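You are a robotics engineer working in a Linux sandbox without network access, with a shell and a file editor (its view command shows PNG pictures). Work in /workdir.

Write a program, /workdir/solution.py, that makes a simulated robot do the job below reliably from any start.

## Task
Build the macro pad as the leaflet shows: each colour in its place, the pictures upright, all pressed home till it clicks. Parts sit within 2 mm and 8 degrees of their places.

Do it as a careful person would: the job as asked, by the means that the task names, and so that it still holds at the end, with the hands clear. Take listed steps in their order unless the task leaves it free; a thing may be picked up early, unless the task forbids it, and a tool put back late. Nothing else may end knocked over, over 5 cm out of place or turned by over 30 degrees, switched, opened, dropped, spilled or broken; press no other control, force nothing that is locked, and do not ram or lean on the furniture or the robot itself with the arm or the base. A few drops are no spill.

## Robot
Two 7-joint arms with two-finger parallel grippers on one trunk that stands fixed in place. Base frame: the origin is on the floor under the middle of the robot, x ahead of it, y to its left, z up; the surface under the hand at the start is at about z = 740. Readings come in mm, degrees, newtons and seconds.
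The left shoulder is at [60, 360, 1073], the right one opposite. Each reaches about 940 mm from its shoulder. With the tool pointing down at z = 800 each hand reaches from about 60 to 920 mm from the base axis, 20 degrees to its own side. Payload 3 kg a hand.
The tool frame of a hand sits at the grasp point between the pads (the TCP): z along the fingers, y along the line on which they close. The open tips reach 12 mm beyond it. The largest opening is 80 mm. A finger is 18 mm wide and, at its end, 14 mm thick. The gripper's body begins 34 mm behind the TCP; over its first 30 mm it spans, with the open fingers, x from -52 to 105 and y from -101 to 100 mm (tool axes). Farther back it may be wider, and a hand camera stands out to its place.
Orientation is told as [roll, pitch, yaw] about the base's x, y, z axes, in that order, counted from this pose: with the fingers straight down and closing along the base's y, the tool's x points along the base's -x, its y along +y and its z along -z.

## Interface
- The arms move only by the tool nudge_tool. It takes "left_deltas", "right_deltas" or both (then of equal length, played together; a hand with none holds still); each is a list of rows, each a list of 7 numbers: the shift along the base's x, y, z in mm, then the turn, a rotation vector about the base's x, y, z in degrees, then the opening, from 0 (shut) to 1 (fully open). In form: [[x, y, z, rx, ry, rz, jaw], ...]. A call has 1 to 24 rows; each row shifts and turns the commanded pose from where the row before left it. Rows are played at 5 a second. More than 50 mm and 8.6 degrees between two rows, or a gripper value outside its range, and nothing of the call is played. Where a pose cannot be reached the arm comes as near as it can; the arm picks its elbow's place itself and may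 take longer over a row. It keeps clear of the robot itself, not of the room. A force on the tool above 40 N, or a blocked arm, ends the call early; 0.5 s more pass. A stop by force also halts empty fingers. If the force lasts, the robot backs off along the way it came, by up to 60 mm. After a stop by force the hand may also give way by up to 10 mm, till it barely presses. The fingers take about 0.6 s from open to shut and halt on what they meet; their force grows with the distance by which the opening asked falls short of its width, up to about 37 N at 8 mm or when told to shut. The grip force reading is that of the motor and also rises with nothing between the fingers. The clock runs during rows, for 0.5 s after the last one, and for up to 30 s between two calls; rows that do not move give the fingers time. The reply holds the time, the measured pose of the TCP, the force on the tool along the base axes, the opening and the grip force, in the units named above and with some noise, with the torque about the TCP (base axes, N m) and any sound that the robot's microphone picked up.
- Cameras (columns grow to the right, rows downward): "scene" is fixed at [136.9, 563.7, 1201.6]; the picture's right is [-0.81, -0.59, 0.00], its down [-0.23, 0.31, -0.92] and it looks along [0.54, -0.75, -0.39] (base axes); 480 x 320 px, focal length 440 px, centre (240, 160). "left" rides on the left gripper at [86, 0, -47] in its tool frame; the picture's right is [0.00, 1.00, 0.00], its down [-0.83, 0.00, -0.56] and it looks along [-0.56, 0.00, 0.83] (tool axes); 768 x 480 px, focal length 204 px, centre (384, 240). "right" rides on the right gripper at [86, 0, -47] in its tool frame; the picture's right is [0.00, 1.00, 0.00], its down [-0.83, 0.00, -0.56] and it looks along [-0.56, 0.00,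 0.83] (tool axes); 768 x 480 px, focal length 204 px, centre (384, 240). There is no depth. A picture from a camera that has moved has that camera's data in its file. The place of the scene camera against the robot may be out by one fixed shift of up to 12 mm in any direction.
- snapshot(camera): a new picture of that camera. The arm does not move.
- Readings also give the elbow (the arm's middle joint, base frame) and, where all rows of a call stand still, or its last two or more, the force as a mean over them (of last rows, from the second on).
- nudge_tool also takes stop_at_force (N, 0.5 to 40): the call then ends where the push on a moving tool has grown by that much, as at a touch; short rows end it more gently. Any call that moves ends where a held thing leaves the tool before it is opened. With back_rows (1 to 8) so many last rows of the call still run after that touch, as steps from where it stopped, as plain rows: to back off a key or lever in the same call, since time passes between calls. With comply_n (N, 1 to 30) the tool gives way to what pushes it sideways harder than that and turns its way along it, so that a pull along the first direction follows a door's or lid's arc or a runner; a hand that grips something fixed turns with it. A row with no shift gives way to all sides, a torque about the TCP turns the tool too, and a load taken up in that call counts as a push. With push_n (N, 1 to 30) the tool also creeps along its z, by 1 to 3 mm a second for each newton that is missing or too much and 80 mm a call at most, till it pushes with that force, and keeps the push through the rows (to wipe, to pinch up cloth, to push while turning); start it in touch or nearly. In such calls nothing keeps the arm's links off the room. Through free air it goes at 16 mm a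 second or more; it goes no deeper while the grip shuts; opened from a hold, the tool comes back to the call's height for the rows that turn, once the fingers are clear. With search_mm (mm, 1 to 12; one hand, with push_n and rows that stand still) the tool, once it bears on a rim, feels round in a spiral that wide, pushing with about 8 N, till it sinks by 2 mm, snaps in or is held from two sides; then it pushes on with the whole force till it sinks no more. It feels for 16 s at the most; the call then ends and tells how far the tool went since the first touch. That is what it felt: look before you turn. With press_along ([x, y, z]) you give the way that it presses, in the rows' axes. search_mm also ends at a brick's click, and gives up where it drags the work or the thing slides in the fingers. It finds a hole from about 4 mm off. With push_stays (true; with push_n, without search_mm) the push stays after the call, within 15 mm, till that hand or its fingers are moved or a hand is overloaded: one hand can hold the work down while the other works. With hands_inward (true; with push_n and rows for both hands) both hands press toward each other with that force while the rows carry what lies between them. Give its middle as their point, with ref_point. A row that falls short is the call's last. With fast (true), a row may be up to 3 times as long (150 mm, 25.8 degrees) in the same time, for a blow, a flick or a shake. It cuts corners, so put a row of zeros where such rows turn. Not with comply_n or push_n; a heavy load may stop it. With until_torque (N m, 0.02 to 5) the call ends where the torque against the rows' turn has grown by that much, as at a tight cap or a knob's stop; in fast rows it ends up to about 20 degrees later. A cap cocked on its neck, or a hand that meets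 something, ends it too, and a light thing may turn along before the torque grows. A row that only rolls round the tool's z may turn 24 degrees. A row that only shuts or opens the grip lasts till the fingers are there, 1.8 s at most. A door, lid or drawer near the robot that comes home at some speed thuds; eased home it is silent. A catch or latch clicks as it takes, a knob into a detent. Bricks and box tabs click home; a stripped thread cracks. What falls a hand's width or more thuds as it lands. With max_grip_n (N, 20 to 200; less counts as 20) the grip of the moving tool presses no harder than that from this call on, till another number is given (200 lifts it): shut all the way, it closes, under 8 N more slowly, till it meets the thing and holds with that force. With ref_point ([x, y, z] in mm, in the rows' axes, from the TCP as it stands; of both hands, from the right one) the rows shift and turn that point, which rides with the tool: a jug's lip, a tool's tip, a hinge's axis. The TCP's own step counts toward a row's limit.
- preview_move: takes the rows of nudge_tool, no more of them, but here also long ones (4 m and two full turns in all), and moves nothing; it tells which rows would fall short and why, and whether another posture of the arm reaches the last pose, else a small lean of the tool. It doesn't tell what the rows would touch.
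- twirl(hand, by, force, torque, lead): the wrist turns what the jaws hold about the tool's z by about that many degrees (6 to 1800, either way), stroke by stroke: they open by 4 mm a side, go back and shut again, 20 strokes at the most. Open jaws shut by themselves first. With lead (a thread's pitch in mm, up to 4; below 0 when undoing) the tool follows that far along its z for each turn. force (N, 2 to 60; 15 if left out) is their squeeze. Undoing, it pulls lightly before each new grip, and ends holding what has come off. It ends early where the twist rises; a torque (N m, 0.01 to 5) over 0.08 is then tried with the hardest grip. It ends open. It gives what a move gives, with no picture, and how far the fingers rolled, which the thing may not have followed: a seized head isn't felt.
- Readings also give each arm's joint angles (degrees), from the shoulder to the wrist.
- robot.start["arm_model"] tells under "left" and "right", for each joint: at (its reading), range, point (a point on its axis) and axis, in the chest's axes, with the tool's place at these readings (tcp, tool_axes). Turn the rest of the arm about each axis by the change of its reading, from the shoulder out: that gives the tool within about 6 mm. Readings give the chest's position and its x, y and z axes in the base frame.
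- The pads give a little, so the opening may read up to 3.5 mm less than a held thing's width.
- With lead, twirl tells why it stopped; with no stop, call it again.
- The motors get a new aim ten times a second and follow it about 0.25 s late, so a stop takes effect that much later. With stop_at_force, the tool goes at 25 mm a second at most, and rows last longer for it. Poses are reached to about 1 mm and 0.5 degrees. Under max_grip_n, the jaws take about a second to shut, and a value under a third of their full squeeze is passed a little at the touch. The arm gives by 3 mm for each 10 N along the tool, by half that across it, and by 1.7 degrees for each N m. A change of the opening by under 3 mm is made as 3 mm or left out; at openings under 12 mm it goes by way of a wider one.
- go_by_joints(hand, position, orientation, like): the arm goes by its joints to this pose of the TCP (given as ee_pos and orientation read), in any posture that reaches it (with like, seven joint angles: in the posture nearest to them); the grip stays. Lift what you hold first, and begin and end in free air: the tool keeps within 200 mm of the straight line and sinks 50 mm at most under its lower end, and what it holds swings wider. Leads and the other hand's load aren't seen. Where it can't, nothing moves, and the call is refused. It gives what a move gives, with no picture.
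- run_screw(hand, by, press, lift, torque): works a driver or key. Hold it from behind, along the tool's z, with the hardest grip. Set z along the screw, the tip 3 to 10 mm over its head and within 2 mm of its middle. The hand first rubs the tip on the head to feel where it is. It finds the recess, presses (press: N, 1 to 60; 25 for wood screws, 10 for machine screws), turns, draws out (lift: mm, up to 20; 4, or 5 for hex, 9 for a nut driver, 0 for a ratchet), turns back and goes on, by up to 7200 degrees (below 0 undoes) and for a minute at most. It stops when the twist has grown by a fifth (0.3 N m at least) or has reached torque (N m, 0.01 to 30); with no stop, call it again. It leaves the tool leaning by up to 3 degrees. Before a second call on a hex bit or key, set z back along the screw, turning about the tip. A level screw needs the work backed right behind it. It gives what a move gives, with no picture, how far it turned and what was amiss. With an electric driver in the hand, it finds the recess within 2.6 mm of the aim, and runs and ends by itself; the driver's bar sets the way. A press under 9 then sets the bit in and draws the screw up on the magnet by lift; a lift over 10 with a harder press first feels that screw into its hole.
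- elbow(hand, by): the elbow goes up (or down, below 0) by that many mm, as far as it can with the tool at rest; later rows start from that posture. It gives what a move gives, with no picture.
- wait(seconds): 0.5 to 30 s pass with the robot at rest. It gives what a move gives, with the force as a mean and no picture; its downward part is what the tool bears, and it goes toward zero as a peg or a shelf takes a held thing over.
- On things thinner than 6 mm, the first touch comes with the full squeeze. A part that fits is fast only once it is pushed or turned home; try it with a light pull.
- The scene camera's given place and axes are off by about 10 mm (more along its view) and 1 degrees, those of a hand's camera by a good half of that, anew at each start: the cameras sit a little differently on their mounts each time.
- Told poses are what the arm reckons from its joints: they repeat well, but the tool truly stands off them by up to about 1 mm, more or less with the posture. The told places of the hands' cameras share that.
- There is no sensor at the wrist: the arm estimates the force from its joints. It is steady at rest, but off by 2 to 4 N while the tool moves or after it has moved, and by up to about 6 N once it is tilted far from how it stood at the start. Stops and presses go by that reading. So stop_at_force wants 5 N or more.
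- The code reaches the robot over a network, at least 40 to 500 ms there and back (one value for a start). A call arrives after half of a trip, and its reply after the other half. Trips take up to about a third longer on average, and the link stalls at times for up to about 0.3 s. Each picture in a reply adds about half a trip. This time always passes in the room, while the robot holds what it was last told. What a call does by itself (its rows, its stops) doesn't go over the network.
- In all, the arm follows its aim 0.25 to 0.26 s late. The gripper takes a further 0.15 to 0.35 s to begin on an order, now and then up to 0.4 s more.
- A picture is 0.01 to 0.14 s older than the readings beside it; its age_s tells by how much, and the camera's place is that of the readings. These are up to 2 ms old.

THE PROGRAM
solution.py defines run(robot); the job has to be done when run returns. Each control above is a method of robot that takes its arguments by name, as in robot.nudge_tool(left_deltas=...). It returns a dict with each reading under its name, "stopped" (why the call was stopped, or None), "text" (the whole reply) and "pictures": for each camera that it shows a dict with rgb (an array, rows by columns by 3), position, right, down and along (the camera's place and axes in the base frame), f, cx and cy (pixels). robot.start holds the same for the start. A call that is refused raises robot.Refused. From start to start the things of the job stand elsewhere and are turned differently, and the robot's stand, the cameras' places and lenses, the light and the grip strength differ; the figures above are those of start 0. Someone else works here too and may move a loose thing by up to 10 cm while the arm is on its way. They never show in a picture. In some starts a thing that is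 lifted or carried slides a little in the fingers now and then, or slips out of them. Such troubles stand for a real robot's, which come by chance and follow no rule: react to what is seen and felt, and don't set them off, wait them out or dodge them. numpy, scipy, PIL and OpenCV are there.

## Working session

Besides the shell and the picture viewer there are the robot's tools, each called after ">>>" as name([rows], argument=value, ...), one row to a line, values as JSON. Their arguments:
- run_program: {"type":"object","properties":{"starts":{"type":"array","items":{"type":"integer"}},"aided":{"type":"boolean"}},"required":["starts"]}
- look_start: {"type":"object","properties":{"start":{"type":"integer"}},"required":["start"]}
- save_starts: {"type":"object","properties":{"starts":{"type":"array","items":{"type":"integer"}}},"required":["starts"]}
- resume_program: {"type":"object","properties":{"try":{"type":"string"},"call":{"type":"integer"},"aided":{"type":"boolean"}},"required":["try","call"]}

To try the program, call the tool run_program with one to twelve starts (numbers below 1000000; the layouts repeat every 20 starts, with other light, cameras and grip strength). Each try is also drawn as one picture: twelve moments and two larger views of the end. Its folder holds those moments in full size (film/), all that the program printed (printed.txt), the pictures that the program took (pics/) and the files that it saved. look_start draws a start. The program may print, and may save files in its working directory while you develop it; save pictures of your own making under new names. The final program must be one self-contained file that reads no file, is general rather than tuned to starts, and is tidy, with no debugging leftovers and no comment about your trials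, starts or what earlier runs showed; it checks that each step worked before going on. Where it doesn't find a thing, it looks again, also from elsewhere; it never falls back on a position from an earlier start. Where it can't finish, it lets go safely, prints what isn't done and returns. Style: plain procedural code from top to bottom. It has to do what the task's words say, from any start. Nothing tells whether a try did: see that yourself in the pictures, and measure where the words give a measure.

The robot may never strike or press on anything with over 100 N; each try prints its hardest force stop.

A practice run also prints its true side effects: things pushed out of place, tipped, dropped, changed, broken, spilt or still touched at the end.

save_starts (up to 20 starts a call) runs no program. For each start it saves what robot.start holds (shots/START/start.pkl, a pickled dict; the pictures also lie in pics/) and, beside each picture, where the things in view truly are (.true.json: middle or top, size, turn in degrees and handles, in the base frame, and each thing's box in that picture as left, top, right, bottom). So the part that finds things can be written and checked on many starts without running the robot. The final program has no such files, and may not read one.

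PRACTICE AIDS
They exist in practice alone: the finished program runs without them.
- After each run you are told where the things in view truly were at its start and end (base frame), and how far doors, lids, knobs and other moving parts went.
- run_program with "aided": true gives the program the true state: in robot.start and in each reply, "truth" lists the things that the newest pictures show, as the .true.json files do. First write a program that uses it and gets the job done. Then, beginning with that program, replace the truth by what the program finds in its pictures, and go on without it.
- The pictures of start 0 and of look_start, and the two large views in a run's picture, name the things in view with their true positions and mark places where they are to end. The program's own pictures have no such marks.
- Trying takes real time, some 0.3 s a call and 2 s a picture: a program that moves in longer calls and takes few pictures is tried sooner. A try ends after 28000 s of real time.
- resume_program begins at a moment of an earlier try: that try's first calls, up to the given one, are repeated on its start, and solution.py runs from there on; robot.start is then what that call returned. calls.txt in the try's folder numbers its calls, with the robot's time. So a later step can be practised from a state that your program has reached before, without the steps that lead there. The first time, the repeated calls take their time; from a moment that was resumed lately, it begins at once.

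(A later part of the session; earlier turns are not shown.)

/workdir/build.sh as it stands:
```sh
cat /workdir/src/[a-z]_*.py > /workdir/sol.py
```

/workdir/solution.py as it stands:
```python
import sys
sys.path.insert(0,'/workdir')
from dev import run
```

```bash
cd /workdir && cat src/d_hand.py src/e_look.py
```

```text
# ---------------------------------------------------------------- reach and room for the hands

def shoulder(hand):
    return np.array([60., 360 * SIDE[hand], 1073])


def mid_heading(hand, point):
    """The heading in the middle of the wrist's range at that point."""
    dx, dy = point[:2] - shoulder(hand)[:2]
    return np.degrees(np.arctan2(dy, dx)) - 45 * SIDE[hand]


def angles(hand, pose):
    roll, pitch, yaw = Rotation.from_matrix((pose @ DOWN)[:3, :3]).as_euler('xyz', degrees=True)
    middle = mid_heading(hand, pose[:3, 3])
    return np.array([roll, pitch, middle + (yaw - middle + 180) % 360 - 180])


def wrist(hand, pose):
    along = pose[:3, 2]
    forearm = unit((pose[:3, 3] - shoulder(hand)) * (1, 1, 0)) - (0, 0, .45)
    return pose[:3, 3] - 207 * along - 88 * unit(forearm - along * (forearm @ along))


def strain(hand, pose):
    """The share of the arm's reach or of the wrist's turn that a pose takes, whichever is greatest."""
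    twist = (heading_of(pose) - mid_heading(hand, pose[:3, 3]) + 180) % 360 - 180
    reach = norm(wrist(hand, pose) - shoulder(hand))
    return max(reach / 700, 240 / reach, abs(twist) / 148)


def within_reach(hand, pose):
    inward = unit((shoulder(hand) - pose[:3, 3]) * (1, 1, 0))
    while norm(wrist(hand, pose) - shoulder(hand)) > 695:
        pose = shift(*3 * inward) @ pose
    return pose


@lru_cache(None)
def finger_points(jaw):
    x, share, z = lattice(np.linspace(-9, 9, 5), np.linspace(0, 1, 4), (TIP, 8, 3, -3, -15, -35)).T
    finger = np.c_[x, jaw / 2 + share * np.interp(z, (-35, 8), (26, 14.3)), z]
    return finger, finger * (1, -1, 1)


def shell_points(lens):
    """Outline of the hand behind its fingers: body, side box, wrist and the camera, whose lens sits at lens."""
    body = lattice((-25, 0, 25), np.linspace(-105, 105, 15), (-32, -70))
    side_box = lattice((-55, -42, -29), (-20, 0, 20), (-43, -65, -88))
    camera = lattice((-15, 0, 14, 29), (-24, -8, 8, 24), (3, -18, -40))
    flange = [(r * np.cos(a), r * np.sin(a), z) for a in np.arange(12) * np.pi / 6 for r, z in ((98, -112), (98, -155))]
    return np.vstack([body, side_box, camera + LENS, camera + lens, flange])


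def boxes_of(things):
    return [(thing.pose @ at, half) for thing in things if thing.pose is not None for at, half in thing.shape.boxes]


def leaflet_box(job):
    return [] if job.leaflet is None else [(job.leaflet @ turn(roll=60) @ shift(0, 150, -100), (230, 170, 103))]


def room_of(boxes):
    """Boxes, given by pose and half sizes, in the form that gaps() takes."""
    return np.float32(inv([at for at, _ in boxes])[:, :3]), np.float32([half for _, half in boxes])


def obstacles(job, but=None, brush=0):
    """All that is known to stand around, the small parts made narrower by as much as the hand may brush them."""
    large, small = (boxes_of(thing for thing in things if thing is not but)
                    for things in ([job.mat, job.base] + job.parts[:2], job.parts[2:]))
    small = [(at, half - (brush, brush, 0)) for at, half in small]
    return room_of([(shift(z=TABLE - 500), (3000, 3000, 500))] + leaflet_box(job) + large + small)


def occupied(job, part):
    """Where the middle of a small part cannot be: in, under or too near the bulk of the fittings and the pad."""
    boxes = boxes_of([job.mat, job.base] + [other for other in job.parts if other.home])
    core = KINDS[part.kind].core
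    return room_of([(at @ shift(z=-20), half + (core, core, core + 20)) for at, half in boxes if half[:2].min() > 3.5])


def gaps(room, points):
    """How far each point is outside each box."""
    frames, halves = room
    return (np.abs(frames @ np.float32(np.c_[points, np.ones(len(points))].T)) - halves[:, :, None]).max(1)


def clearance(job, hand, pose, jaw, room, *load):
    """The least gap between the obstacles in room and the hand at this pose, with the points of its load."""
    points = apply(pose, np.vstack([*finger_points(jaw), job.eyes[hand].shell, *load]))
    return gaps(room, np.vstack([points, wrist(hand, pose) - (0, 0, 68)])).min()


def usable(job, hand, pose, jaw, room, gap):
    failed = any(who == hand and distance(pose, at) < near and angle(pose, at) < 8 for who, at, near in job.failures)
    return strain(hand, pose) <= 1 and not failed and clearance(job, hand, pose, jaw, room) >= gap


# ---------------------------------------------------------------- moving the working hand

def tool(job):
    return shift(*job.reply[job.hand + '_ee_pos']) @ turn(*job.reply[job.hand + '_orientation']) @ DOWN


def opening(job):
    return job.reply[job.hand + '_gripper_width']


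def force(job):
    return job.reply[job.hand + '_contact_force'][2]


def between(hand, start, goal, step):
    """Poses from start to goal, one for each row; the wrist turns the way that stays within its range."""
    a, b = angles(hand, start), angles(hand, goal)
    n = int(max(distance(start, goal) / step, np.abs(b - a).sum() / 8.3)) + 1
    return [shift(*at) @ turn(*turns) @ DOWN
            for at, turns in zip(np.linspace(start[:3, 3], goal[:3, 3], n + 1), np.linspace(a, b, n + 1))]


def route(hand, stops, step):
    return stops[:1] + [pose for a, b in zip(stops, stops[1:]) for pose in between(hand, a, b, step)[1:]]


def lose(job, part, last_seen):
    """Notes that a part has to be searched for, and where to begin."""
    job.hints.append(np.r_[last_seen[:2, 3], TABLE + 20])
    part.pose = job.load = None


def move(job, *goals, step=40, rest=2, **options):
    """Takes the tool through the goals and lets it rest for some rows. False if it was stopped."""
    poses, jaw = route(job.hand, [tool(job), *goals], step), job.jaws[job.hand] / 80
    rows = [[*(b - a)[:3, 3].tolist(), *Rotation.from_matrix((b @ inv(a))[:3, :3]).as_rotvec(True).tolist(), jaw]
            for a, b in zip(poses, poses[1:])] + [[0, 0, 0, 0, 0, 0, jaw]] * rest
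    for first in range(0, len(rows), 24):
        job.reply = job.robot.nudge_tool(**{job.hand + '_deltas': rows[first:first + 24]}, **options)
        job.clicked = job.clicked or 'snap' in job.reply['text']
        if job.load is not None and (opening(job) < 1.5 or 'left the tool' in job.reply['text']):
            # The fingers open, lest they catch the slipping part again by its stem or rim.
            lose(job, job.load, tool(job))
            set_jaw(job, job.grip + 5)
            return False
        if job.reply['stopped']:
            return False
    return True


def set_jaw(job, width):
    job.jaws[job.hand] = width
    move(job, max_grip_n=GRIP)


def glide(job, goal):
    """Goes to the goal straight if that way is free, else over the top and back from the leaflet."""
    start, room, jaw = tool(job), obstacles(job, job.load), job.jaws[job.hand]
    load = [] if job.load is None else [apply(job.held, job.load.shape.points[:200])]
    ways = [[goal]]
    for back, floor in ((0, 0), (0, 80), (0, 95), (0, 125), (50, 125), (100, 150), (160, 180)):
        height = max(start[2, 3], goal[2, 3], TABLE + floor)
        ways.append([shift(-x, 0, height - end[2, 3]) @ end
                     for end, x in ((start, 0), (start, back), (goal, back), (goal, 0))] + [goal])
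    enough = min(12, *(clearance(job, job.hand, end, jaw, room, *load) - .5 for end in (start, goal)))
    best, widest = None, -np.inf
    for way in ways:
        way = [within_reach(job.hand, pose) for pose in route(job.hand, [start] + way, 40)[1:-1]] + [goal]
        gap = min(clearance(job, job.hand, pose, jaw, room, *load) for pose in route(job.hand, [start] + way, 12))
        if gap > widest:
            best, widest = way, gap
        if gap >= enough:
            break
    return move(job, *best, rest=3)


def park(job):
    """Takes the working hand aside, and there unwinds the arm if it has got into a twisted posture."""
    side = SIDE[job.hand]
    glide(job, shift(560, 520 * side, TABLE + 160) @ turn(yaw=-30 * side) @ DOWN)
    if twisted(job):
        with suppress(job.robot.Refused):
            job.reply = job.robot.go_by_joints(hand=job.hand, position=[560, 520 * side, TABLE + 160],
                                               orientation=[0, 0, -30 * side], like=[-18 * side, 15, 0, 122, 0, 43, 0])


def twisted(job):
    return (np.abs(job.reply[job.hand + '_joint angles'][:5:2]) > (115, 90, 164)).any()


def travel(job, goal):
    """Goes to the goal and tells whether the tool got there; later plans avoid a pose that it could not reach."""
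    if job.load is None and twisted(job):
        park(job)
    if not glide(job, goal):
        return False
    if distance(tool(job), goal) < 4 and angle(tool(job), goal) < 2.5:
        return True
    job.failures.append((job.hand, goal, 40))
    return False


def rise(job, height=30):
    move(job, shift(z=4) @ tool(job), step=2, rest=1)
    move(job, shift(z=height - 4) @ tool(job), step=10)


def use(job, hand):
    """Makes hand the working hand; the other one waits out of the way."""
    if hand != job.hand:
        park(job)
        job.hand = hand


# ---------------------------------------------------------------- looking

def picture(job):
    """A view from the working hand, with the pixels that the hand itself leaves free."""
    shot, eye = job.robot.snapshot(camera=job.hand)['pictures'][job.hand], job.eyes[job.hand]
    told = np.eye(4)
    told[:3] = np.c_[shot['right'], shot['down'], shot['along'], shot['position']]
    view = SimpleNamespace(told=told, tool=tool(job), pose=eye.offset @ told @ eye.mount, focal=shot['f'],
                           centre=np.array([shot['cx'], shot['cy']]) - .5, image=np.float32(shot['rgb'] / eye.grey),
                           ceiling=tuple(255 / eye.grey), free=np.ones(shot['rgb'].shape[:2], np.float32))
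    for points in (*finger_points(round(opening(job))), lattice((-26, 26), (-105, 105), (-30, -50))):
        outline = np.int32(project(view, apply(view.tool, points)))
        cv2.fillConvexPoly(view.free, cv2.convexHull(outline), 0)
    view.free = cv2.erode(view.free, np.ones((21, 21)))
    return view


def view_from(job, pose):
    travel(job, pose)
    return picture(job)


def look(job, target, heading, sides=(-40, 40), height=50, stances=STANCES):
    """Views of a point from sideways shifted places, the hand turned as near to heading as there is room."""
    room = obstacles(job)
    for off in sorted(range(-160, 181, 20), key=abs):
        for up, (pitch, ahead) in product((0, 25), stances):
            poses = [shift(*target) @ turn(yaw=heading + off) @ shift(ahead, side, height + up)
                     @ turn(pitch=pitch) @ DOWN for side in sides]
            if all(usable(job, job.hand, pose, job.jaws[job.hand], room, 8) for pose in poses):
                if distance(tool(job), poses[-1]) < distance(tool(job), poses[0]):
                    poses.reverse()
                return [view_from(job, pose) for pose in poses]
    return []


def nearer_hand(job, point):
    return min(SIDE, key=lambda hand: norm(point - shoulder(hand)) - 50 * (hand == job.hand))


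def find_base(job, x, y):
    """Rough pose of the pad's base, seen from high above a point. False if it does not show."""
    job.base.pose = None
    set_jaw(job, 0)
    view = view_from(job, shift(x, y * SIDE[job.hand], TABLE + 220) @ DOWN)
    pose, fit = spot_flat([view], 'base', (x + 40, 0, TABLE + 20), 330)
    if fit > .42:
        job.base.pose = level(pose, TABLE + 20)
    return fit > .42


def sight_ring(view, near, half, step, sizes):
    """The pixel at which the base's ring shows, or None."""
    image, _ = top_view(view, shift(*near), (half + 20, half + 20), step)
    best, strongest = None, .5
    for size in sizes:
        n = int(15 * size / step)
        radius = np.hypot(*np.mgrid[-n:n + 1, -n:n + 1]) * step
        ring = np.float32(np.clip((1.5 * size - abs(radius - 11.65 * size)) / step + .5, 0, 1))
        _, fit, _, corner = cv2.minMaxLoc(cv2.matchTemplate(image[..., 0] - image[..., 2], ring, cv2.TM_CCOEFF_NORMED))
        if fit > strongest:
            best, strongest = project(view, near + (*((np.add(corner, n) * step) - half - 20), 0)), fit
    return best


def calibrate(job):
    """Finds how the working hand's camera really sits, from the ring seen under many turns of the hand."""
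    hand, side, eye = job.hand, SIDE[job.hand], job.eyes[job.hand]
    ring, views = apply(job.base.pose, (*KNOB_AT, 0)), []
    for twist, pitch, x, y, z in ((45, -15, 20, 0, 132), (45, 0, 20, 45, 62), (45, 0, 60, -45, 62),
                                  (-45, -20, 0, 0, 77), (-45, 0, 80, -45, 57), (-45, 0, 0, 45, 57),
                                  (-45, 30, 40, 0, 82), (-125, 25, 40, 0, 132), (-125, 0, 80, 45, 57),
                                  (-125, 0, 0, -45, 57)):
        attitude = turn(pitch=pitch, yaw=mid_heading(hand, ring) + side * twist) @ DOWN
        views.append(view_from(job, within_reach(hand, shift(*ring) @ attitude @ shift(-x, -side * y, -z))))
    levers = np.vstack([np.c_[view.tool[:3, :3], np.eye(3)[:, :2]] for view in views])
    offset = shift(*-lstsq(levers, np.ravel([(view.told - view.tool)[:3, 3] for view in views]), rcond=None)[0][3:])

    def misses(guess, sightings):
        for view in views:
            view.pose = offset @ view.told @ nudged(np.eye(4), guess[:6])
        return np.ravel([(project(view, guess[6:]) - pixel) * norm(view.pose[:3, 3] - ring) / view.focal
                         for view, pixel in sightings])

    guess = np.r_[np.zeros(6), ring]
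    for half, step, sizes in ((50, .5, 1.07 ** np.arange(-5, 7)), (10, .5, (.93, 1, 1.07)), (1, .1, [1])):
        misses(guess, [])
        sightings = [(view, sight_ring(view, guess[6:], half, step, sizes)) for view in views]
        sightings = [sighting for sighting in sightings if sighting[1] is not None]
        if len(sightings) < 7:
            return False
        guess = least_squares(misses, guess, loss='soft_l1', f_scale=.3, args=(sightings,)).x
    if np.std(misses(guess, sightings)) > .5:
        return False
    eye.offset, eye.mount = offset, nudged(np.eye(4), guess[:6])
    eye.shell = shell_points((inv(views[0].tool) @ views[0].pose)[:3, 3])
    guesses = [shift(*guess[6:]) @ turn(yaw=heading_of(job.base.pose) + off) @ inv(shift(*KNOB_AT))
               for off in range(-15, 16, 5)]
    job.base.pose = level(fit_flat(job.base, views, guesses)[0], TABLE + 20)
    around = mosaic(views, job.base.pose @ shift(z=-12), (100, 60), 2)
    eye.grey = eye.grey * np.median(np.vstack([around[:6], around[-6:]]), (0, 1))
    return True


def locate_pad(job, views):
    """Follows the pad, which creeps on the mat, by its uppermost layer; all that is home goes with it."""
    if not views:
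        return False
    layer = [job.base] + [part for part in job.parts[:2] if part.home]
    pose, strength = fit_flat(layer[-1], views, [layer[-1].pose])
    enough = .6 - .02 * sum(part.home for part in job.parts)
    if strength < enough + .2:
        spotted, other = find_flat(layer[-1], views, layer[-1].pose[:3, 3], 190)
        pose, strength = (spotted, other) if other > 1.1 * strength else (pose, strength)
    if strength < enough:
        return False
    job.base.pose = level(pose, TABLE + 20)
    for part in job.parts:
        if part.home:
            part.pose = job.base.pose @ part.place
    return True


def recognise(job, views, near):
    """Which loose small part lies near a point: (merit, part, pose), or None."""
    wins = [window(view, near, 38) for view in views]
    loose = [part for part in job.parts[2:] if not part.home]
    shows = {colour: blob_centres(wins, colour, near)[1] for colour in {part.colour for part in loose}}
    colours = [colour for colour in sorted(shows, key=shows.get)[-3:] if shows[colour] > .15]
    fits = [(part, *fit_part(part, wins, near, occupied(job, part))) for part in loose if part.colour in colours]
    # On the pad, paint stands out less than on the mat, and the keys are easily taken for the knob.
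    paint, steel = (160, 280) if norm(near - job.base.pose[:3, 3]) < 80 else (250, 250)
    fits = [(merit, part, pose) for part, pose, merit in fits
            if merit > (steel if part.kind == 'knob' else paint) and norm(pose[:2, 3] - near[:2]) < 22]
    return max(fits, key=lambda fit: fit[0], default=None)


def survey(job, thorough):
    """Looks the whole work area over and finds the parts whose whereabouts are not known."""
    views, middle = [], job.base.pose[:2, 3] + rng.uniform(-12, 12, 2) * (job.mat.pose is not None)
    for hand in sorted(SIDE, key=lambda hand: hand != job.hand):
        use(job, hand)
        set_jaw(job, 0)
        for dx, dy in ((-190, 255), (-90, 255), (-190, 75), (-90, 75), (10, 255), (10, 75), (110, 255), (110, 75)):
            lens = np.r_[middle + (dx, SIDE[hand] * dy), TABLE + 185]
            twist = 45 if norm((lens - shoulder(hand))[:2]) < 600 else -125
            attitude = turn(pitch=24, yaw=mid_heading(hand, lens) + twist * SIDE[hand]) @ DOWN
            views.append(view_from(job, within_reach(hand, shift(*lens) @ attitude @ shift(*-LENS))))
    if job.mat.pose is None:
        job.mat.pose = level(find_flat(job.mat, views[1::2], (*middle, TABLE + 8), 400)[0], TABLE + 8)
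        job.leaflet = find_leaflet(views, job.mat.pose)
    for part in job.parts[:2]:
        if part.pose is None:
            part.pose, _ = find_flat(part, views, (*job.mat.pose[:2, 3], TABLE + 23), 420)
    identify(job, *oddness(views, job.mat.pose), thorough)


def remoteness(job, at):
    """Ranks the places to search: near where a part was lost, or else near the mat and the working hand."""
    if job.hints:
        return min(norm(at - hint) for hint in job.hints)
    off_mat = gaps(room_of(boxes_of([job.mat])), [at]).min()
    return norm(at[:2] - tool(job)[:2, 3]) + 10 * max(off_mat - 60, 0) + 100 * (nearer_hand(job, at) != job.hand)


def trust(job, points):
    """How much an odd spot counts at each point: less where there is a fitting or a look has found nothing."""
    raised = points.reshape(-1, 3) + (0, 0, 7)
    fixed, flats, leaflet = (gaps(room_of(boxes), raised).min(0).reshape(points.shape[:2])
                             for boxes in (boxes_of([job.mat, job.base]), boxes_of(job.parts[:2]), leaflet_box(job)))
    explained = (fixed < 6) | (flats < 12) | (leaflet < 22)
    for at in job.blanks:
        explained |= norm(points[..., :2] - at[:2], axis=2) < 15
    return np.where((leaflet < 12) | (flats < 7), 0, np.where(explained, 1 / 3, 1))


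def suspects(job, points, contrast):
    """Places for close looks: the clear spots that nothing explains, the top of the pad, and last faint spots.
    With each comes whether any clear spot is left."""
    weight, seen, faint = trust(job, points), [], 0
    cells = list(apply(job.base.pose, lattice(range(-60, 61, 30), (-15, 15), [15])))
    while faint < 10 and len(seen) < 60:
        for at in seen + [part.pose[:3, 3] for part in job.parts[2:] if part.pose is not None]:
            contrast = contrast * (norm(points[..., :2] - at[:2], axis=2) > 15)
        rest = gaussian_filter(contrast, 2.2) * weight
        clear = list(points[(rest == maximum_filter(rest, 13)) & (rest > .22)])
        ranks = [remoteness(job, at) for at in clear]
        ranks += [remoteness(job, at) + (60 if job.hints else 1e4) for at in cells]
        if ranks:
            first = np.argmin(ranks)
            seen.append(clear[first] if first < len(clear) else cells.pop(first - len(clear)))
        else:
            seen.append(points.reshape(-1, 3)[rest.argmax()])
            faint += 1
        yield seen[-1], len(clear) > 0


def identify(job, points, contrast, thorough):
    """Forgets the loose parts that no longer show where they were, then takes close looks until all are known."""
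    loose = [part for part in job.parts[2:] if not part.home]
    smooth = gaussian_filter(contrast, 2.2)
    for part in loose:
        if part.pose is not None and not (smooth[norm(points[..., :2] - part.pose[:2, 3], axis=2) < 6] > .06).any():
            lose(job, part, part.pose)
    best = {part.name: 0 if part.pose is None else np.inf for part in loose}
    for spot, clear_left in suspects(job, points, contrast):
        if all(merit > 330 * clear_left for merit in best.values()) or not (clear_left or thorough):
            break
        use(job, nearer_hand(job, spot))
        views = look(job, spot, 180 + thorough * rng.uniform(-60, 60))
        found = views and recognise(job, views, spot)
        if not found:
            job.blanks.append(spot)
        elif found[0] > best[found[1].name]:
            best[found[1].name], part, part.pose = found
            part.legible = part.symbol != 'flash'
    job.hints = []


def examine(job, part, heading):
    """Takes a close look at where the part is thought to be and corrects its pose. False if it is not there."""
    before, near = part.pose, part.pose[:3, 3]
    flat = part.kind in FLAT
    views = look(job, near, heading, height=62 if flat else 50)
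    if not views or (on_place(job, part) and not flat and not locate_pad(job, views)):
        return False
    if flat:
        part.pose, strength = fit_loose_flat(part, views, before)
        return strength > .6
    pose, merit = fit_part(part, [window(view, near, 38) for view in views], near, occupied(job, part))
    if merit < 110 or distance(pose, before) > 3:
        found = recognise(job, views, near)
        if not found or found[1] is not part:
            return False
        pose = found[2]
    if part.symbol == 'flash':
        pose = min(pose, pose @ turn(yaw=180), key=lambda option: angle(option, before))
        part.legible = part.legible and angle(pose, before) < 30 and distance(pose, before) < 8
    part.pose = pose
    return True


def read_flash(job, part):
    """Settles which way up the flash is by the votes of close, steep views. False if they are not clear."""
    votes = 0
    for round_, heading in enumerate(heading_of(tool(job)) + np.array([0, 20, -20, 40, -40, 60])):
        views = look(job, part.pose[:3, 3], heading, sides=(-22, 0, 22), height=32, stances=STEEP_STANCES)
        votes += sum(flash_vote(view, part.pose) for view in views)
        if round_ and abs(votes) > 4.5:
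            break
    part.pose = part.pose @ turn(yaw=180 * (votes < 0))
    part.legible = abs(votes) > 4.5
    return part.legible
```

```bash
cd /workdir && cat src/f_plan.py src/g_work.py
```

```text
# ---------------------------------------------------------------- planning grips

def on_place(job, part):
    """Whether the part sits on its place well enough to be pressed home."""
    off = inv(job.base.pose @ part.place) @ part.pose
    twist = tilt_of(off) if part.kind == 'knob' else min(angle(off, turn(yaw=a)) for a in KINDS[part.kind].same)
    return norm(off[:2, 3]) < 2 and abs(off[2, 3]) < 3.5 and twist < (2.5 if part.kind in FLAT else 5)


def grip_pose(kind, spin, depth, slide):
    """The tool's pose in the frame of an upright part that it holds."""
    return turn(yaw=spin) @ shift(slide, 0, KINDS[kind].waist - depth + TIP) @ DOWN


def squared(part, pose):
    """The pose, for the round knob spun so that one pair of grips is level."""
    if part.kind != 'knob' or tilt_of(pose) % 180 < 1:
        return pose
    return pose @ turn(yaw=np.degrees(np.arctan2(pose[2, 1], pose[2, 0])))


def approach(pick):
    """The steepest direction in which the open fingers come off what lies between them."""
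    across = pick[:3, 1]
    return unit((0, 0, 1) - across * across[2])


def jaw_for(job, hand, width, pick, room):
    """The widest useful opening with which the hand gets to pick, or None."""
    best = None
    for jaw in (width + 4, width + 7, width + 10):
        if not all(usable(job, hand, shift(*approach(pick) * back) @ pick, jaw, room, 1.3) for back in (0, 8, 30)):
            break
        best = jaw
    return best


def grips(part):
    """Grips on the upright part as (spin, depth, slide, width): the usual ones, then those for a tight place.
    A board that lies flat on the ground is taken by its encoder; keys between neighbours by two corners."""
    kind = KINDS[part.kind]
    if part.kind in FLAT:
        encoder = [(0, -2.6, KNOB_AT[0], 12), (180, -2.6, -KNOB_AT[0], 12)] * (part.kind == 'board')
        return [list(product(kind.spins, kind.depths, (0, -25, 25, -50, 50), [kind.width])) + encoder]
    return [product(kind.spins, kind.depths, [0], [kind.width]),
            product(np.add(kind.spins, 45), kind.depths, (-4, 4), [1.38 * kind.width])]


def seatings(job, part):
    """The ways in which a hand has room to hold the part on its place."""
    room = obstacles(job, part)
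    target = job.base.pose @ part.place @ shift(z=KINDS[part.kind].proud - .5)
    for choice in grips(part):
        ways = [SimpleNamespace(hand=hand, spin=spin, depth=depth, slide=slide, width=width,
                                pose=target @ grip_pose(part.kind, spin, depth, slide))
                for hand, (spin, depth, slide, width) in product(SIDE, choice)]
        ways = [way for way in ways if usable(job, way.hand, way.pose, way.width + 5, room, .8)]
        if ways:
            return ways
    return []


def plan_direct(job, part, pose, ways):
    """The best square grip on the part, lying at pose, with which it can go straight to its place; or None."""
    kind, room = KINDS[part.kind], obstacles(job, part)
    if part.kind not in FLAT and not (at_rest(part.kind, pose) and tilt_of(pose) < RIGHTS_ITSELF):
        return None
    options = []
    for way, same in product(ways, kind.same):
        pick = pose @ grip_pose(part.kind, way.spin + same, way.depth, way.slide)
        twist = abs(angles(way.hand, pick) - angles(way.hand, way.pose))[2]
        effort = sum(max(strain(way.hand, at) - .9, 0) for at in (pick, way.pose))
        if abs(pick[2, 1]) < .2 or part.kind in FLAT:
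            cost = abs(way.slide) / 10 - way.depth + 20 * effort + twist / 90 + 1.5 * (way.hand != job.hand)
            options.append((cost, pick, way))
    plans = []
    for cost, pick, way in sorted(options, key=lambda option: option[0]):
        if plans and cost > plans[0].cost:
            break
        jaw = jaw_for(job, way.hand, way.width, pick, room)
        if jaw:
            plans.append(SimpleNamespace(hand=way.hand, pick=pick, jaw=jaw, held=inv(pick) @ pose, way=way, pitch=0,
                                         cost=cost + (way.width + 10 - jaw) / 3))
            plans.sort(key=lambda plan: plan.cost)
    return plans[0] if plans else None


def free_patch(job, part):
    """A bare place on the table in front of the mat, between the two arms."""
    others = [other.pose[:2, 3] for other in job.parts if other is not part and other.pose is not None]
    places = lattice(job.mat.pose[0, 3] - (175, 205), range(-160, 161, 20))
    return min(places, key=lambda at: abs(at[1]) - at[0] - 10 * min([90] + [norm(at - xy) for xy in others]))


def on_table(part, pose, patch):
    lowest = (part.shape.corners @ pose[2, :3]).min()
    return shift(*np.r_[patch, TABLE - lowest] - pose[:3, 3]) @ pose


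def set_downs(job, hand, part, held, pitch, width, gap):
    """Tool poses that put the held part on the free patch: (pose, the part's pose at rest, how far it falls)."""
    room, patch = obstacles(job, part), free_patch(job, part)
    for off in sorted(range(-140, 141, 20), key=abs):
        put = on_table(part, turn(pitch=pitch, yaw=mid_heading(hand, patch) + off) @ DOWN @ held, patch)
        topple = unit(np.cross((0, 0, 1), put[:3, 2])) * (settled(part.kind, tilt_of(put)) - tilt_of(put))
        for fall in (0, 1, 2, 3.5):
            pose = shift(z=fall - 1) @ put @ inv(held)
            if usable(job, hand, pose, width + 8, room, gap):
                yield pose, on_table(part, nudged(put, np.r_[0, 0, 0, topple]), patch), fall
                break


def grip_lines(part, pose):
    """Lines on which the fingers can close on the part: middle, direction, width, and a penalty for corners."""
    kind, corners = KINDS[part.kind], apply(pose, part.shape.corners)
    waist = apply(pose, (0, 0, kind.waist))
    lines = [(waist, (pose @ turn(yaw=spin))[:3, 1], kind.width, 0) for spin in kind.spins]
    for heading in range(0, 360, 15):
        across = turn(yaw=heading)[:3, 1]
        extent = (corners - waist) @ across
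        lines.append((waist + across * (extent.max() + extent.min()) / 2, across, np.ptp(extent), 30 + np.ptp(extent)))
    return [line for line in lines if abs(line[1][2]) < .59]


def pinched(part, held):
    """How wide the part is where it lies between the pads."""
    x, y, z = apply(held, part.shape.points[:600]).T
    return np.ptp(np.r_[0, y[(np.abs(x) < 8) & (z < TIP - 1)]])


def plan_aside(job, part, brush=0):
    """A grip from which the part can be set down on the free patch as nearly upright as can be; or None.
    With brush, the fingers may graze the neighbours by so much and pinch the part at its rim."""
    kind, room, pose = KINDS[part.kind], obstacles(job, part, brush), squared(part, part.pose)
    pitches = np.arange(-30, 49, 3)
    turned = np.array([turn(pitch=pitch) @ DOWN for pitch in pitches])
    spots = lattice(range(-8, 9, 4), range(-4, 3, 2)) if brush else lattice((0, -4, 4), kind.depths)
    steps = [(shift(slide, 0, depth - TIP), abs(slide) - .6 * depth - 3 * min(depth, 0)) for slide, depth in spots]
    options = []
    for (middle, across, width, penalty), k in product(grip_lines(part, pose), range(0, len(pitches), 2)):
        slope, heading = np.degrees([np.arcsin(across[2]), np.arctan2(-across[0], across[1])])
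        exact, pick = (shift(*middle) @ turn(roll=roll, yaw=heading) @ turned[k]
                       for roll in (slope, np.clip(slope, -20, 20)))
        tilts = tilt_of(turned @ inv(exact) @ pose)
        rests = settled(part.kind, tilts)
        regrips = np.ceil((rests - RIGHTS_ITSELF) / 60).clip(0)
        costs = 25 * regrips + .1 * rests + np.abs(tilts - rests) * np.where(tilts < RIGHTS_ITSELF, .25, 1.5)
        costs += penalty + .03 * (np.abs(pitches) + abs(pitches[k])) + .1 * abs(slope)
        for step, cost in steps:
            cost += 20 * (width - pinched(part, inv(pick @ step) @ pose)) if brush else 0
            options += [(costs + cost + (hand != job.hand), hand, width, exact @ step, pick @ step) for hand in SIDE]
    best = None
    for costs, hand, width, exact, pick in sorted(options, key=lambda option: option[0].min()):
        if best and costs.min() > best.cost - 1:
            break
        jaw, held = jaw_for(job, hand, width, pick, room), inv(exact) @ pose
        for k in np.argsort(costs)[:12] if jaw else []:
            if best and costs[k] >= best.cost:
                break
            _, _, fall = next(set_downs(job, hand, part, held, pitches[k], width, .8), (None, None, np.inf))
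            if costs[k] + 4 * fall < (best.cost if best else np.inf):
                best = SimpleNamespace(hand=hand, pick=pick, jaw=jaw, held=held, way=None, pitch=pitches[k],
                                       cost=costs[k] + 4 * fall)
    return best


def plan_for(job, part):
    plan = plan_direct(job, part, part.pose, seatings(job, part)) if part.legible else None
    for brush in () if part.kind in FLAT else (0, 1.5, 3):
        plan = plan or plan_aside(job, part, brush)
    return plan


# ---------------------------------------------------------------- handling the parts

def firm(job):
    """Whether the part is still between the fingers as it was taken."""
    return job.load is not None and abs(opening(job) - job.grip) < 1.5


def let_go(job, pose, play):
    """Opens the fingers a little; the part, if still held, is then expected at pose."""
    if job.load is not None:
        job.load.pose, job.load = pose, None
        set_jaw(job, min(round(opening(job) + play), 80))


def still_held(job, part, plan):
    """Whether the hand holds the part. Shutting the fingers reveals a small one that stayed wedged when let go."""
    if job.load is None and part.kind not in FLAT:
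        set_jaw(job, 0)
        if opening(job) > 3:
            job.load, job.grip, job.held = part, opening(job), plan.held
    return job.load is not None


def take(job, part, plan):
    """Grips and lifts the part. A grip that fails is not planned again; a second one calls for a new survey."""
    above, near = (shift(*approach(plan.pick) * back) @ plan.pick for back in (30, 8))
    job.jaws[job.hand] = plan.jaw
    if not travel(job, above):
        return
    if move(job, near, step=4, stop_at_force=8) and move(job, plan.pick, step=3, stop_at_force=8):
        error = (inv(tool(job)) @ plan.pick)[:3, 3]
        set_jaw(job, 0)
        if abs(opening(job) + .7 - plan.way.width) < 3 if plan.way else opening(job) > 6:
            job.load, job.grip, job.held = part, opening(job), shift(*error * (1, 0, 1)) @ plan.held
            rise(job, 32)
            return
        set_jaw(job, plan.jaw)
    if part.kind not in FLAT:
        if sum(distance(at, plan.pick) < 20 for _, at, _ in job.failures) == 1:
            lose(job, part, part.pose)
        job.failures.append((job.hand, plan.pick, 6))
    move(job, above, step=6)


def set_aside(job, part, pitch):
    """Puts the held part on the free patch, if possible turned so that it can go straight to its place."""
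    ways, patch = seatings(job, part), free_patch(job, part)
    options = next(filter(None, (list(set_downs(job, job.hand, part, job.held, option, opening(job), .7))
                                 for option in (pitch, pitch - 3, pitch - 6, 0, 15, -15, 30, -30))), [])
    costs = [getattr(plan_direct(job, part, lying, ways), 'cost', 20) + 4 * fall for _, lying, fall in options]
    options = [options[k][:2] for k in np.argsort(costs, kind='stable')]
    plain = shift(*patch, TABLE + TIP + 2) @ turn(yaw=mid_heading(job.hand, patch)) @ DOWN
    for pose, lying in options[:3] + [(plain, on_table(part, plain @ job.held, patch))]:
        if travel(job, shift(z=30) @ pose) or job.load is None:
            break
    if job.load is not None and move(job, shift(z=6) @ pose, step=4, stop_at_force=7):
        move(job, pose, step=1, stop_at_force=7)
    let_go(job, lying, 8)
    rise(job)


def put_back(job, part, plan):
    """Lays the held board or plate on its rails again or, if they are out of reach, where it was taken."""
    goal = part.stock @ inv(job.held)
    goal = goal if strain(job.hand, goal) <= 1 else plan.pick
    travel(job, shift(z=30) @ goal)
    if job.load is not None:
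        move(job, shift(z=-1.5) @ goal, step=2, stop_at_force=7)
        let_go(job, goal @ job.held, 8)
        rise(job)


def put_in_place(job, part, plan):
    """Lowers the held part onto its place and lets go if it sinks as it should."""
    kind, way = KINDS[part.kind], plan.way
    target = job.base.pose @ part.place @ shift(z=kind.proud)
    goal = target @ grip_pose(part.kind, way.spin, way.depth, way.slide) @ plan.held @ inv(job.held)
    if not (travel(job, shift(z=30) @ goal) and firm(job)):
        return
    job.clicked = False
    if move(job, shift(z=15) @ goal, step=4, stop_at_force=7) and firm(job):
        move(job, shift(z=-.6) @ goal, step=2, stop_at_force=kind.lead_in)
    if firm(job) and tool(job)[2, 3] < goal[2, 3] + 2:
        let_go(job, job.base.pose @ part.place, 5.5)
    rise(job, 35)


def handle(job, part, plan):
    """Carries out a plan; the part ends on its place, on the free patch, where it was, or where it fell."""
    flat, target = part.kind in FLAT, (job.base.pose @ part.place)[:3, 3]
    if plan.way and not (flat and distance(part.pose, job.base.pose) < 90):
        if not locate_pad(job, look(job, target, heading_of(plan.way.pose), height=62 if flat else 50)):
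            locate_pad(job, look(job, job.base.pose[:3, 3], rng.uniform(0, 360), height=140))
            return
    take(job, part, plan)
    if plan.way and firm(job):
        put_in_place(job, part, plan)
    for _ in range(3):
        if not still_held(job, part, plan):
            break
        if flat:
            put_back(job, part, plan)
        else:
            set_aside(job, part, plan.pitch)


def press(job, part):
    """Presses the part with the shut finger tips. True if it clicked or, for the board, lies all the way down."""
    kind = KINDS[part.kind]
    top = apply(job.base.pose @ part.place, (0, 0, kind.top + TIP))
    goal = shift(*top) @ turn(yaw=heading_of(tool(job))) @ DOWN
    # Under load the arm gives way upward and away from its shoulder, so the push leans against both.
    push = 1.7 * (.45 * unit((shoulder(job.hand) - top) * (1, 1, 0)) - (0, 0, 1))
    set_jaw(job, 0)
    travel(job, shift(z=25) @ goal)
    move(job, shift(z=7) @ goal, step=4, stop_at_force=8)
    limit, pushes = force(job) + (31 if kind.proud else 12), 0
    steady = move(job, goal, step=2, stop_at_force=15)
    while steady and not job.clicked and force(job) < limit and pushes < 12:
        more = 1 if pushes else 2
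        steady, pushes = move(job, shift(*push * more) @ tool(job), step=1.5), pushes + more
    home = job.clicked if kind.proud else abs(tool(job)[2, 3] - top[2]) < 2
    move(job, shift(*-push * pushes * steady) @ tool(job), step=2, rest=0)
    rise(job, 25)
    return home


def install(job, part):
    """Looks and acts in turn until the part has clicked home. False if that does not come about."""
    job.clicked, surveys = False, 0
    for _ in range(40):
        if part.pose is None:
            if surveys == 5:
                break
            surveys += 1
            survey(job, thorough=True)
            continue
        surveys = 0
        plan = None if on_place(job, part) else plan_for(job, part)
        use(job, plan.hand if plan else job.hand if on_place(job, part) else nearer_hand(job, part.pose[:3, 3]))
        heading = heading_of(plan.pick if plan else tool(job))
        across = heading + np.copysign(90, mid_heading(job.hand, part.pose[:3, 3]) - heading)
        if not (examine(job, part, heading) or examine(job, part, across)):
            lose(job, part, part.pose)
        elif on_place(job, part):
            if press(job, part):
                part.home, part.pose = True, job.base.pose @ part.place
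                return True
        elif not part.legible and tilt_of(part.pose) < 1 and read_flash(job, part):
            continue
        elif plan := plan_for(job, part):
            use(job, plan.hand)
            handle(job, part, plan)
        else:
            job.failures = []
    return False


def prepare(job):
    """Calibrates both hand cameras and finds the kit. False if the pad's base is nowhere to be seen."""
    for hand in ('right', 'left'):
        use(job, hand)
        if job.base.pose is not None and calibrate(job):
            continue
        if not any(find_base(job, x, y) and calibrate(job) for x, y in LOOKOUTS):
            return False
    for thorough in (False, True):
        if any(part.pose is None for part in job.parts):
            survey(job, thorough)
    for part in job.parts[:2]:
        part.stock = part.pose
    return True


def withdraw(job):
    """Sets down whatever is still held and takes the working hand clear."""
    if job.load is not None:
        move(job, shift(z=TABLE + TIP + 2 - tool(job)[2, 3]) @ tool(job), step=4, stop_at_force=7)
        let_go(job, None, 8)
        rise(job)
    park(job)


def new_job(robot):
    eyes = {hand: SimpleNamespace(offset=np.eye(4), mount=np.eye(4), grey=np.full(3, 128.),
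                                  shell=shell_points(LENS)) for hand in SIDE}
    return SimpleNamespace(robot=robot, reply=robot.start, hand='left', jaws={hand: 0 for hand in SIDE}, eyes=eyes,
                           load=None, grip=0, held=None, clicked=False, failures=[], hints=[], blanks=[],
                           leaflet=None, mat=new_thing('mat', 'mat'), base=new_thing('base', 'base'),
                           parts=list_parts())


def run(robot):
    job = new_job(robot)
    try:
        if prepare(job):
            for part in job.parts:
                if not part.home and not install(job, part):
                    break
    except robot.Refused as refusal:
        print('The robot refused a move:', refusal)
    withdraw(job)
    missing = [part.name for part in job.parts if not part.home]
    print('Not done: ' + ', '.join(missing) if missing else 'The macro pad is built, with every part pressed home.')
```

```bash
cd /workdir && time python3 t36.py 'keycap|switch \[|knob' 3 2>&1 | tail -40
```

```text
275
035_start45 1089 red microphone keycap old m 681 t 0 new m 613 t 0 true t 0 d [ 0.1  0.  -0. ]
036_start53 819 red microphone keycap old m 690 t 0 new m 631 t 0 true t 0 d [-0. -0. -0.]
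041_start57 1247 red microphone keycap old m 665 t 0 new m 591 t 0 true t 0 d [-0.  0.  0.]
049_start121 870 volume knob old m 165 t 0 new m 160 t 0 true t 0 d [-0.8 -0.2  0.6]
051_start202 430 green switch old m 589 t 0 new m 546 t 0 true t 0 d [0.  0.  0.1]
051_start210 761 red microphone keycap old m 670 t 0 new m 612 t 0 true t 0 d [-0.  0. -0.]
051_start211 651 green switch old m 471 t 0 new m 425 t 0 true t 0 d [-0.  0. -0.]
051_start213 993 red microphone keycap old m 616 t 0 new m 569 t 0 true t 0 d [-0. -0.  0.]
[-74.   -5.    2.   82.2 627. ]
real	1m52.198s
user	3m24.302s
sys	0m15.103s
```

```bash
cd /workdir && sh build.sh && cp sol.py solution.py && cp sol.py sol_v4.py && wc -l solution.py && awk 'length>120' solution.py | wc -l && python3 -m pyflakes solution.py
```

```text
1473 solution.py
0
python3.13: No module named pyflakes
```

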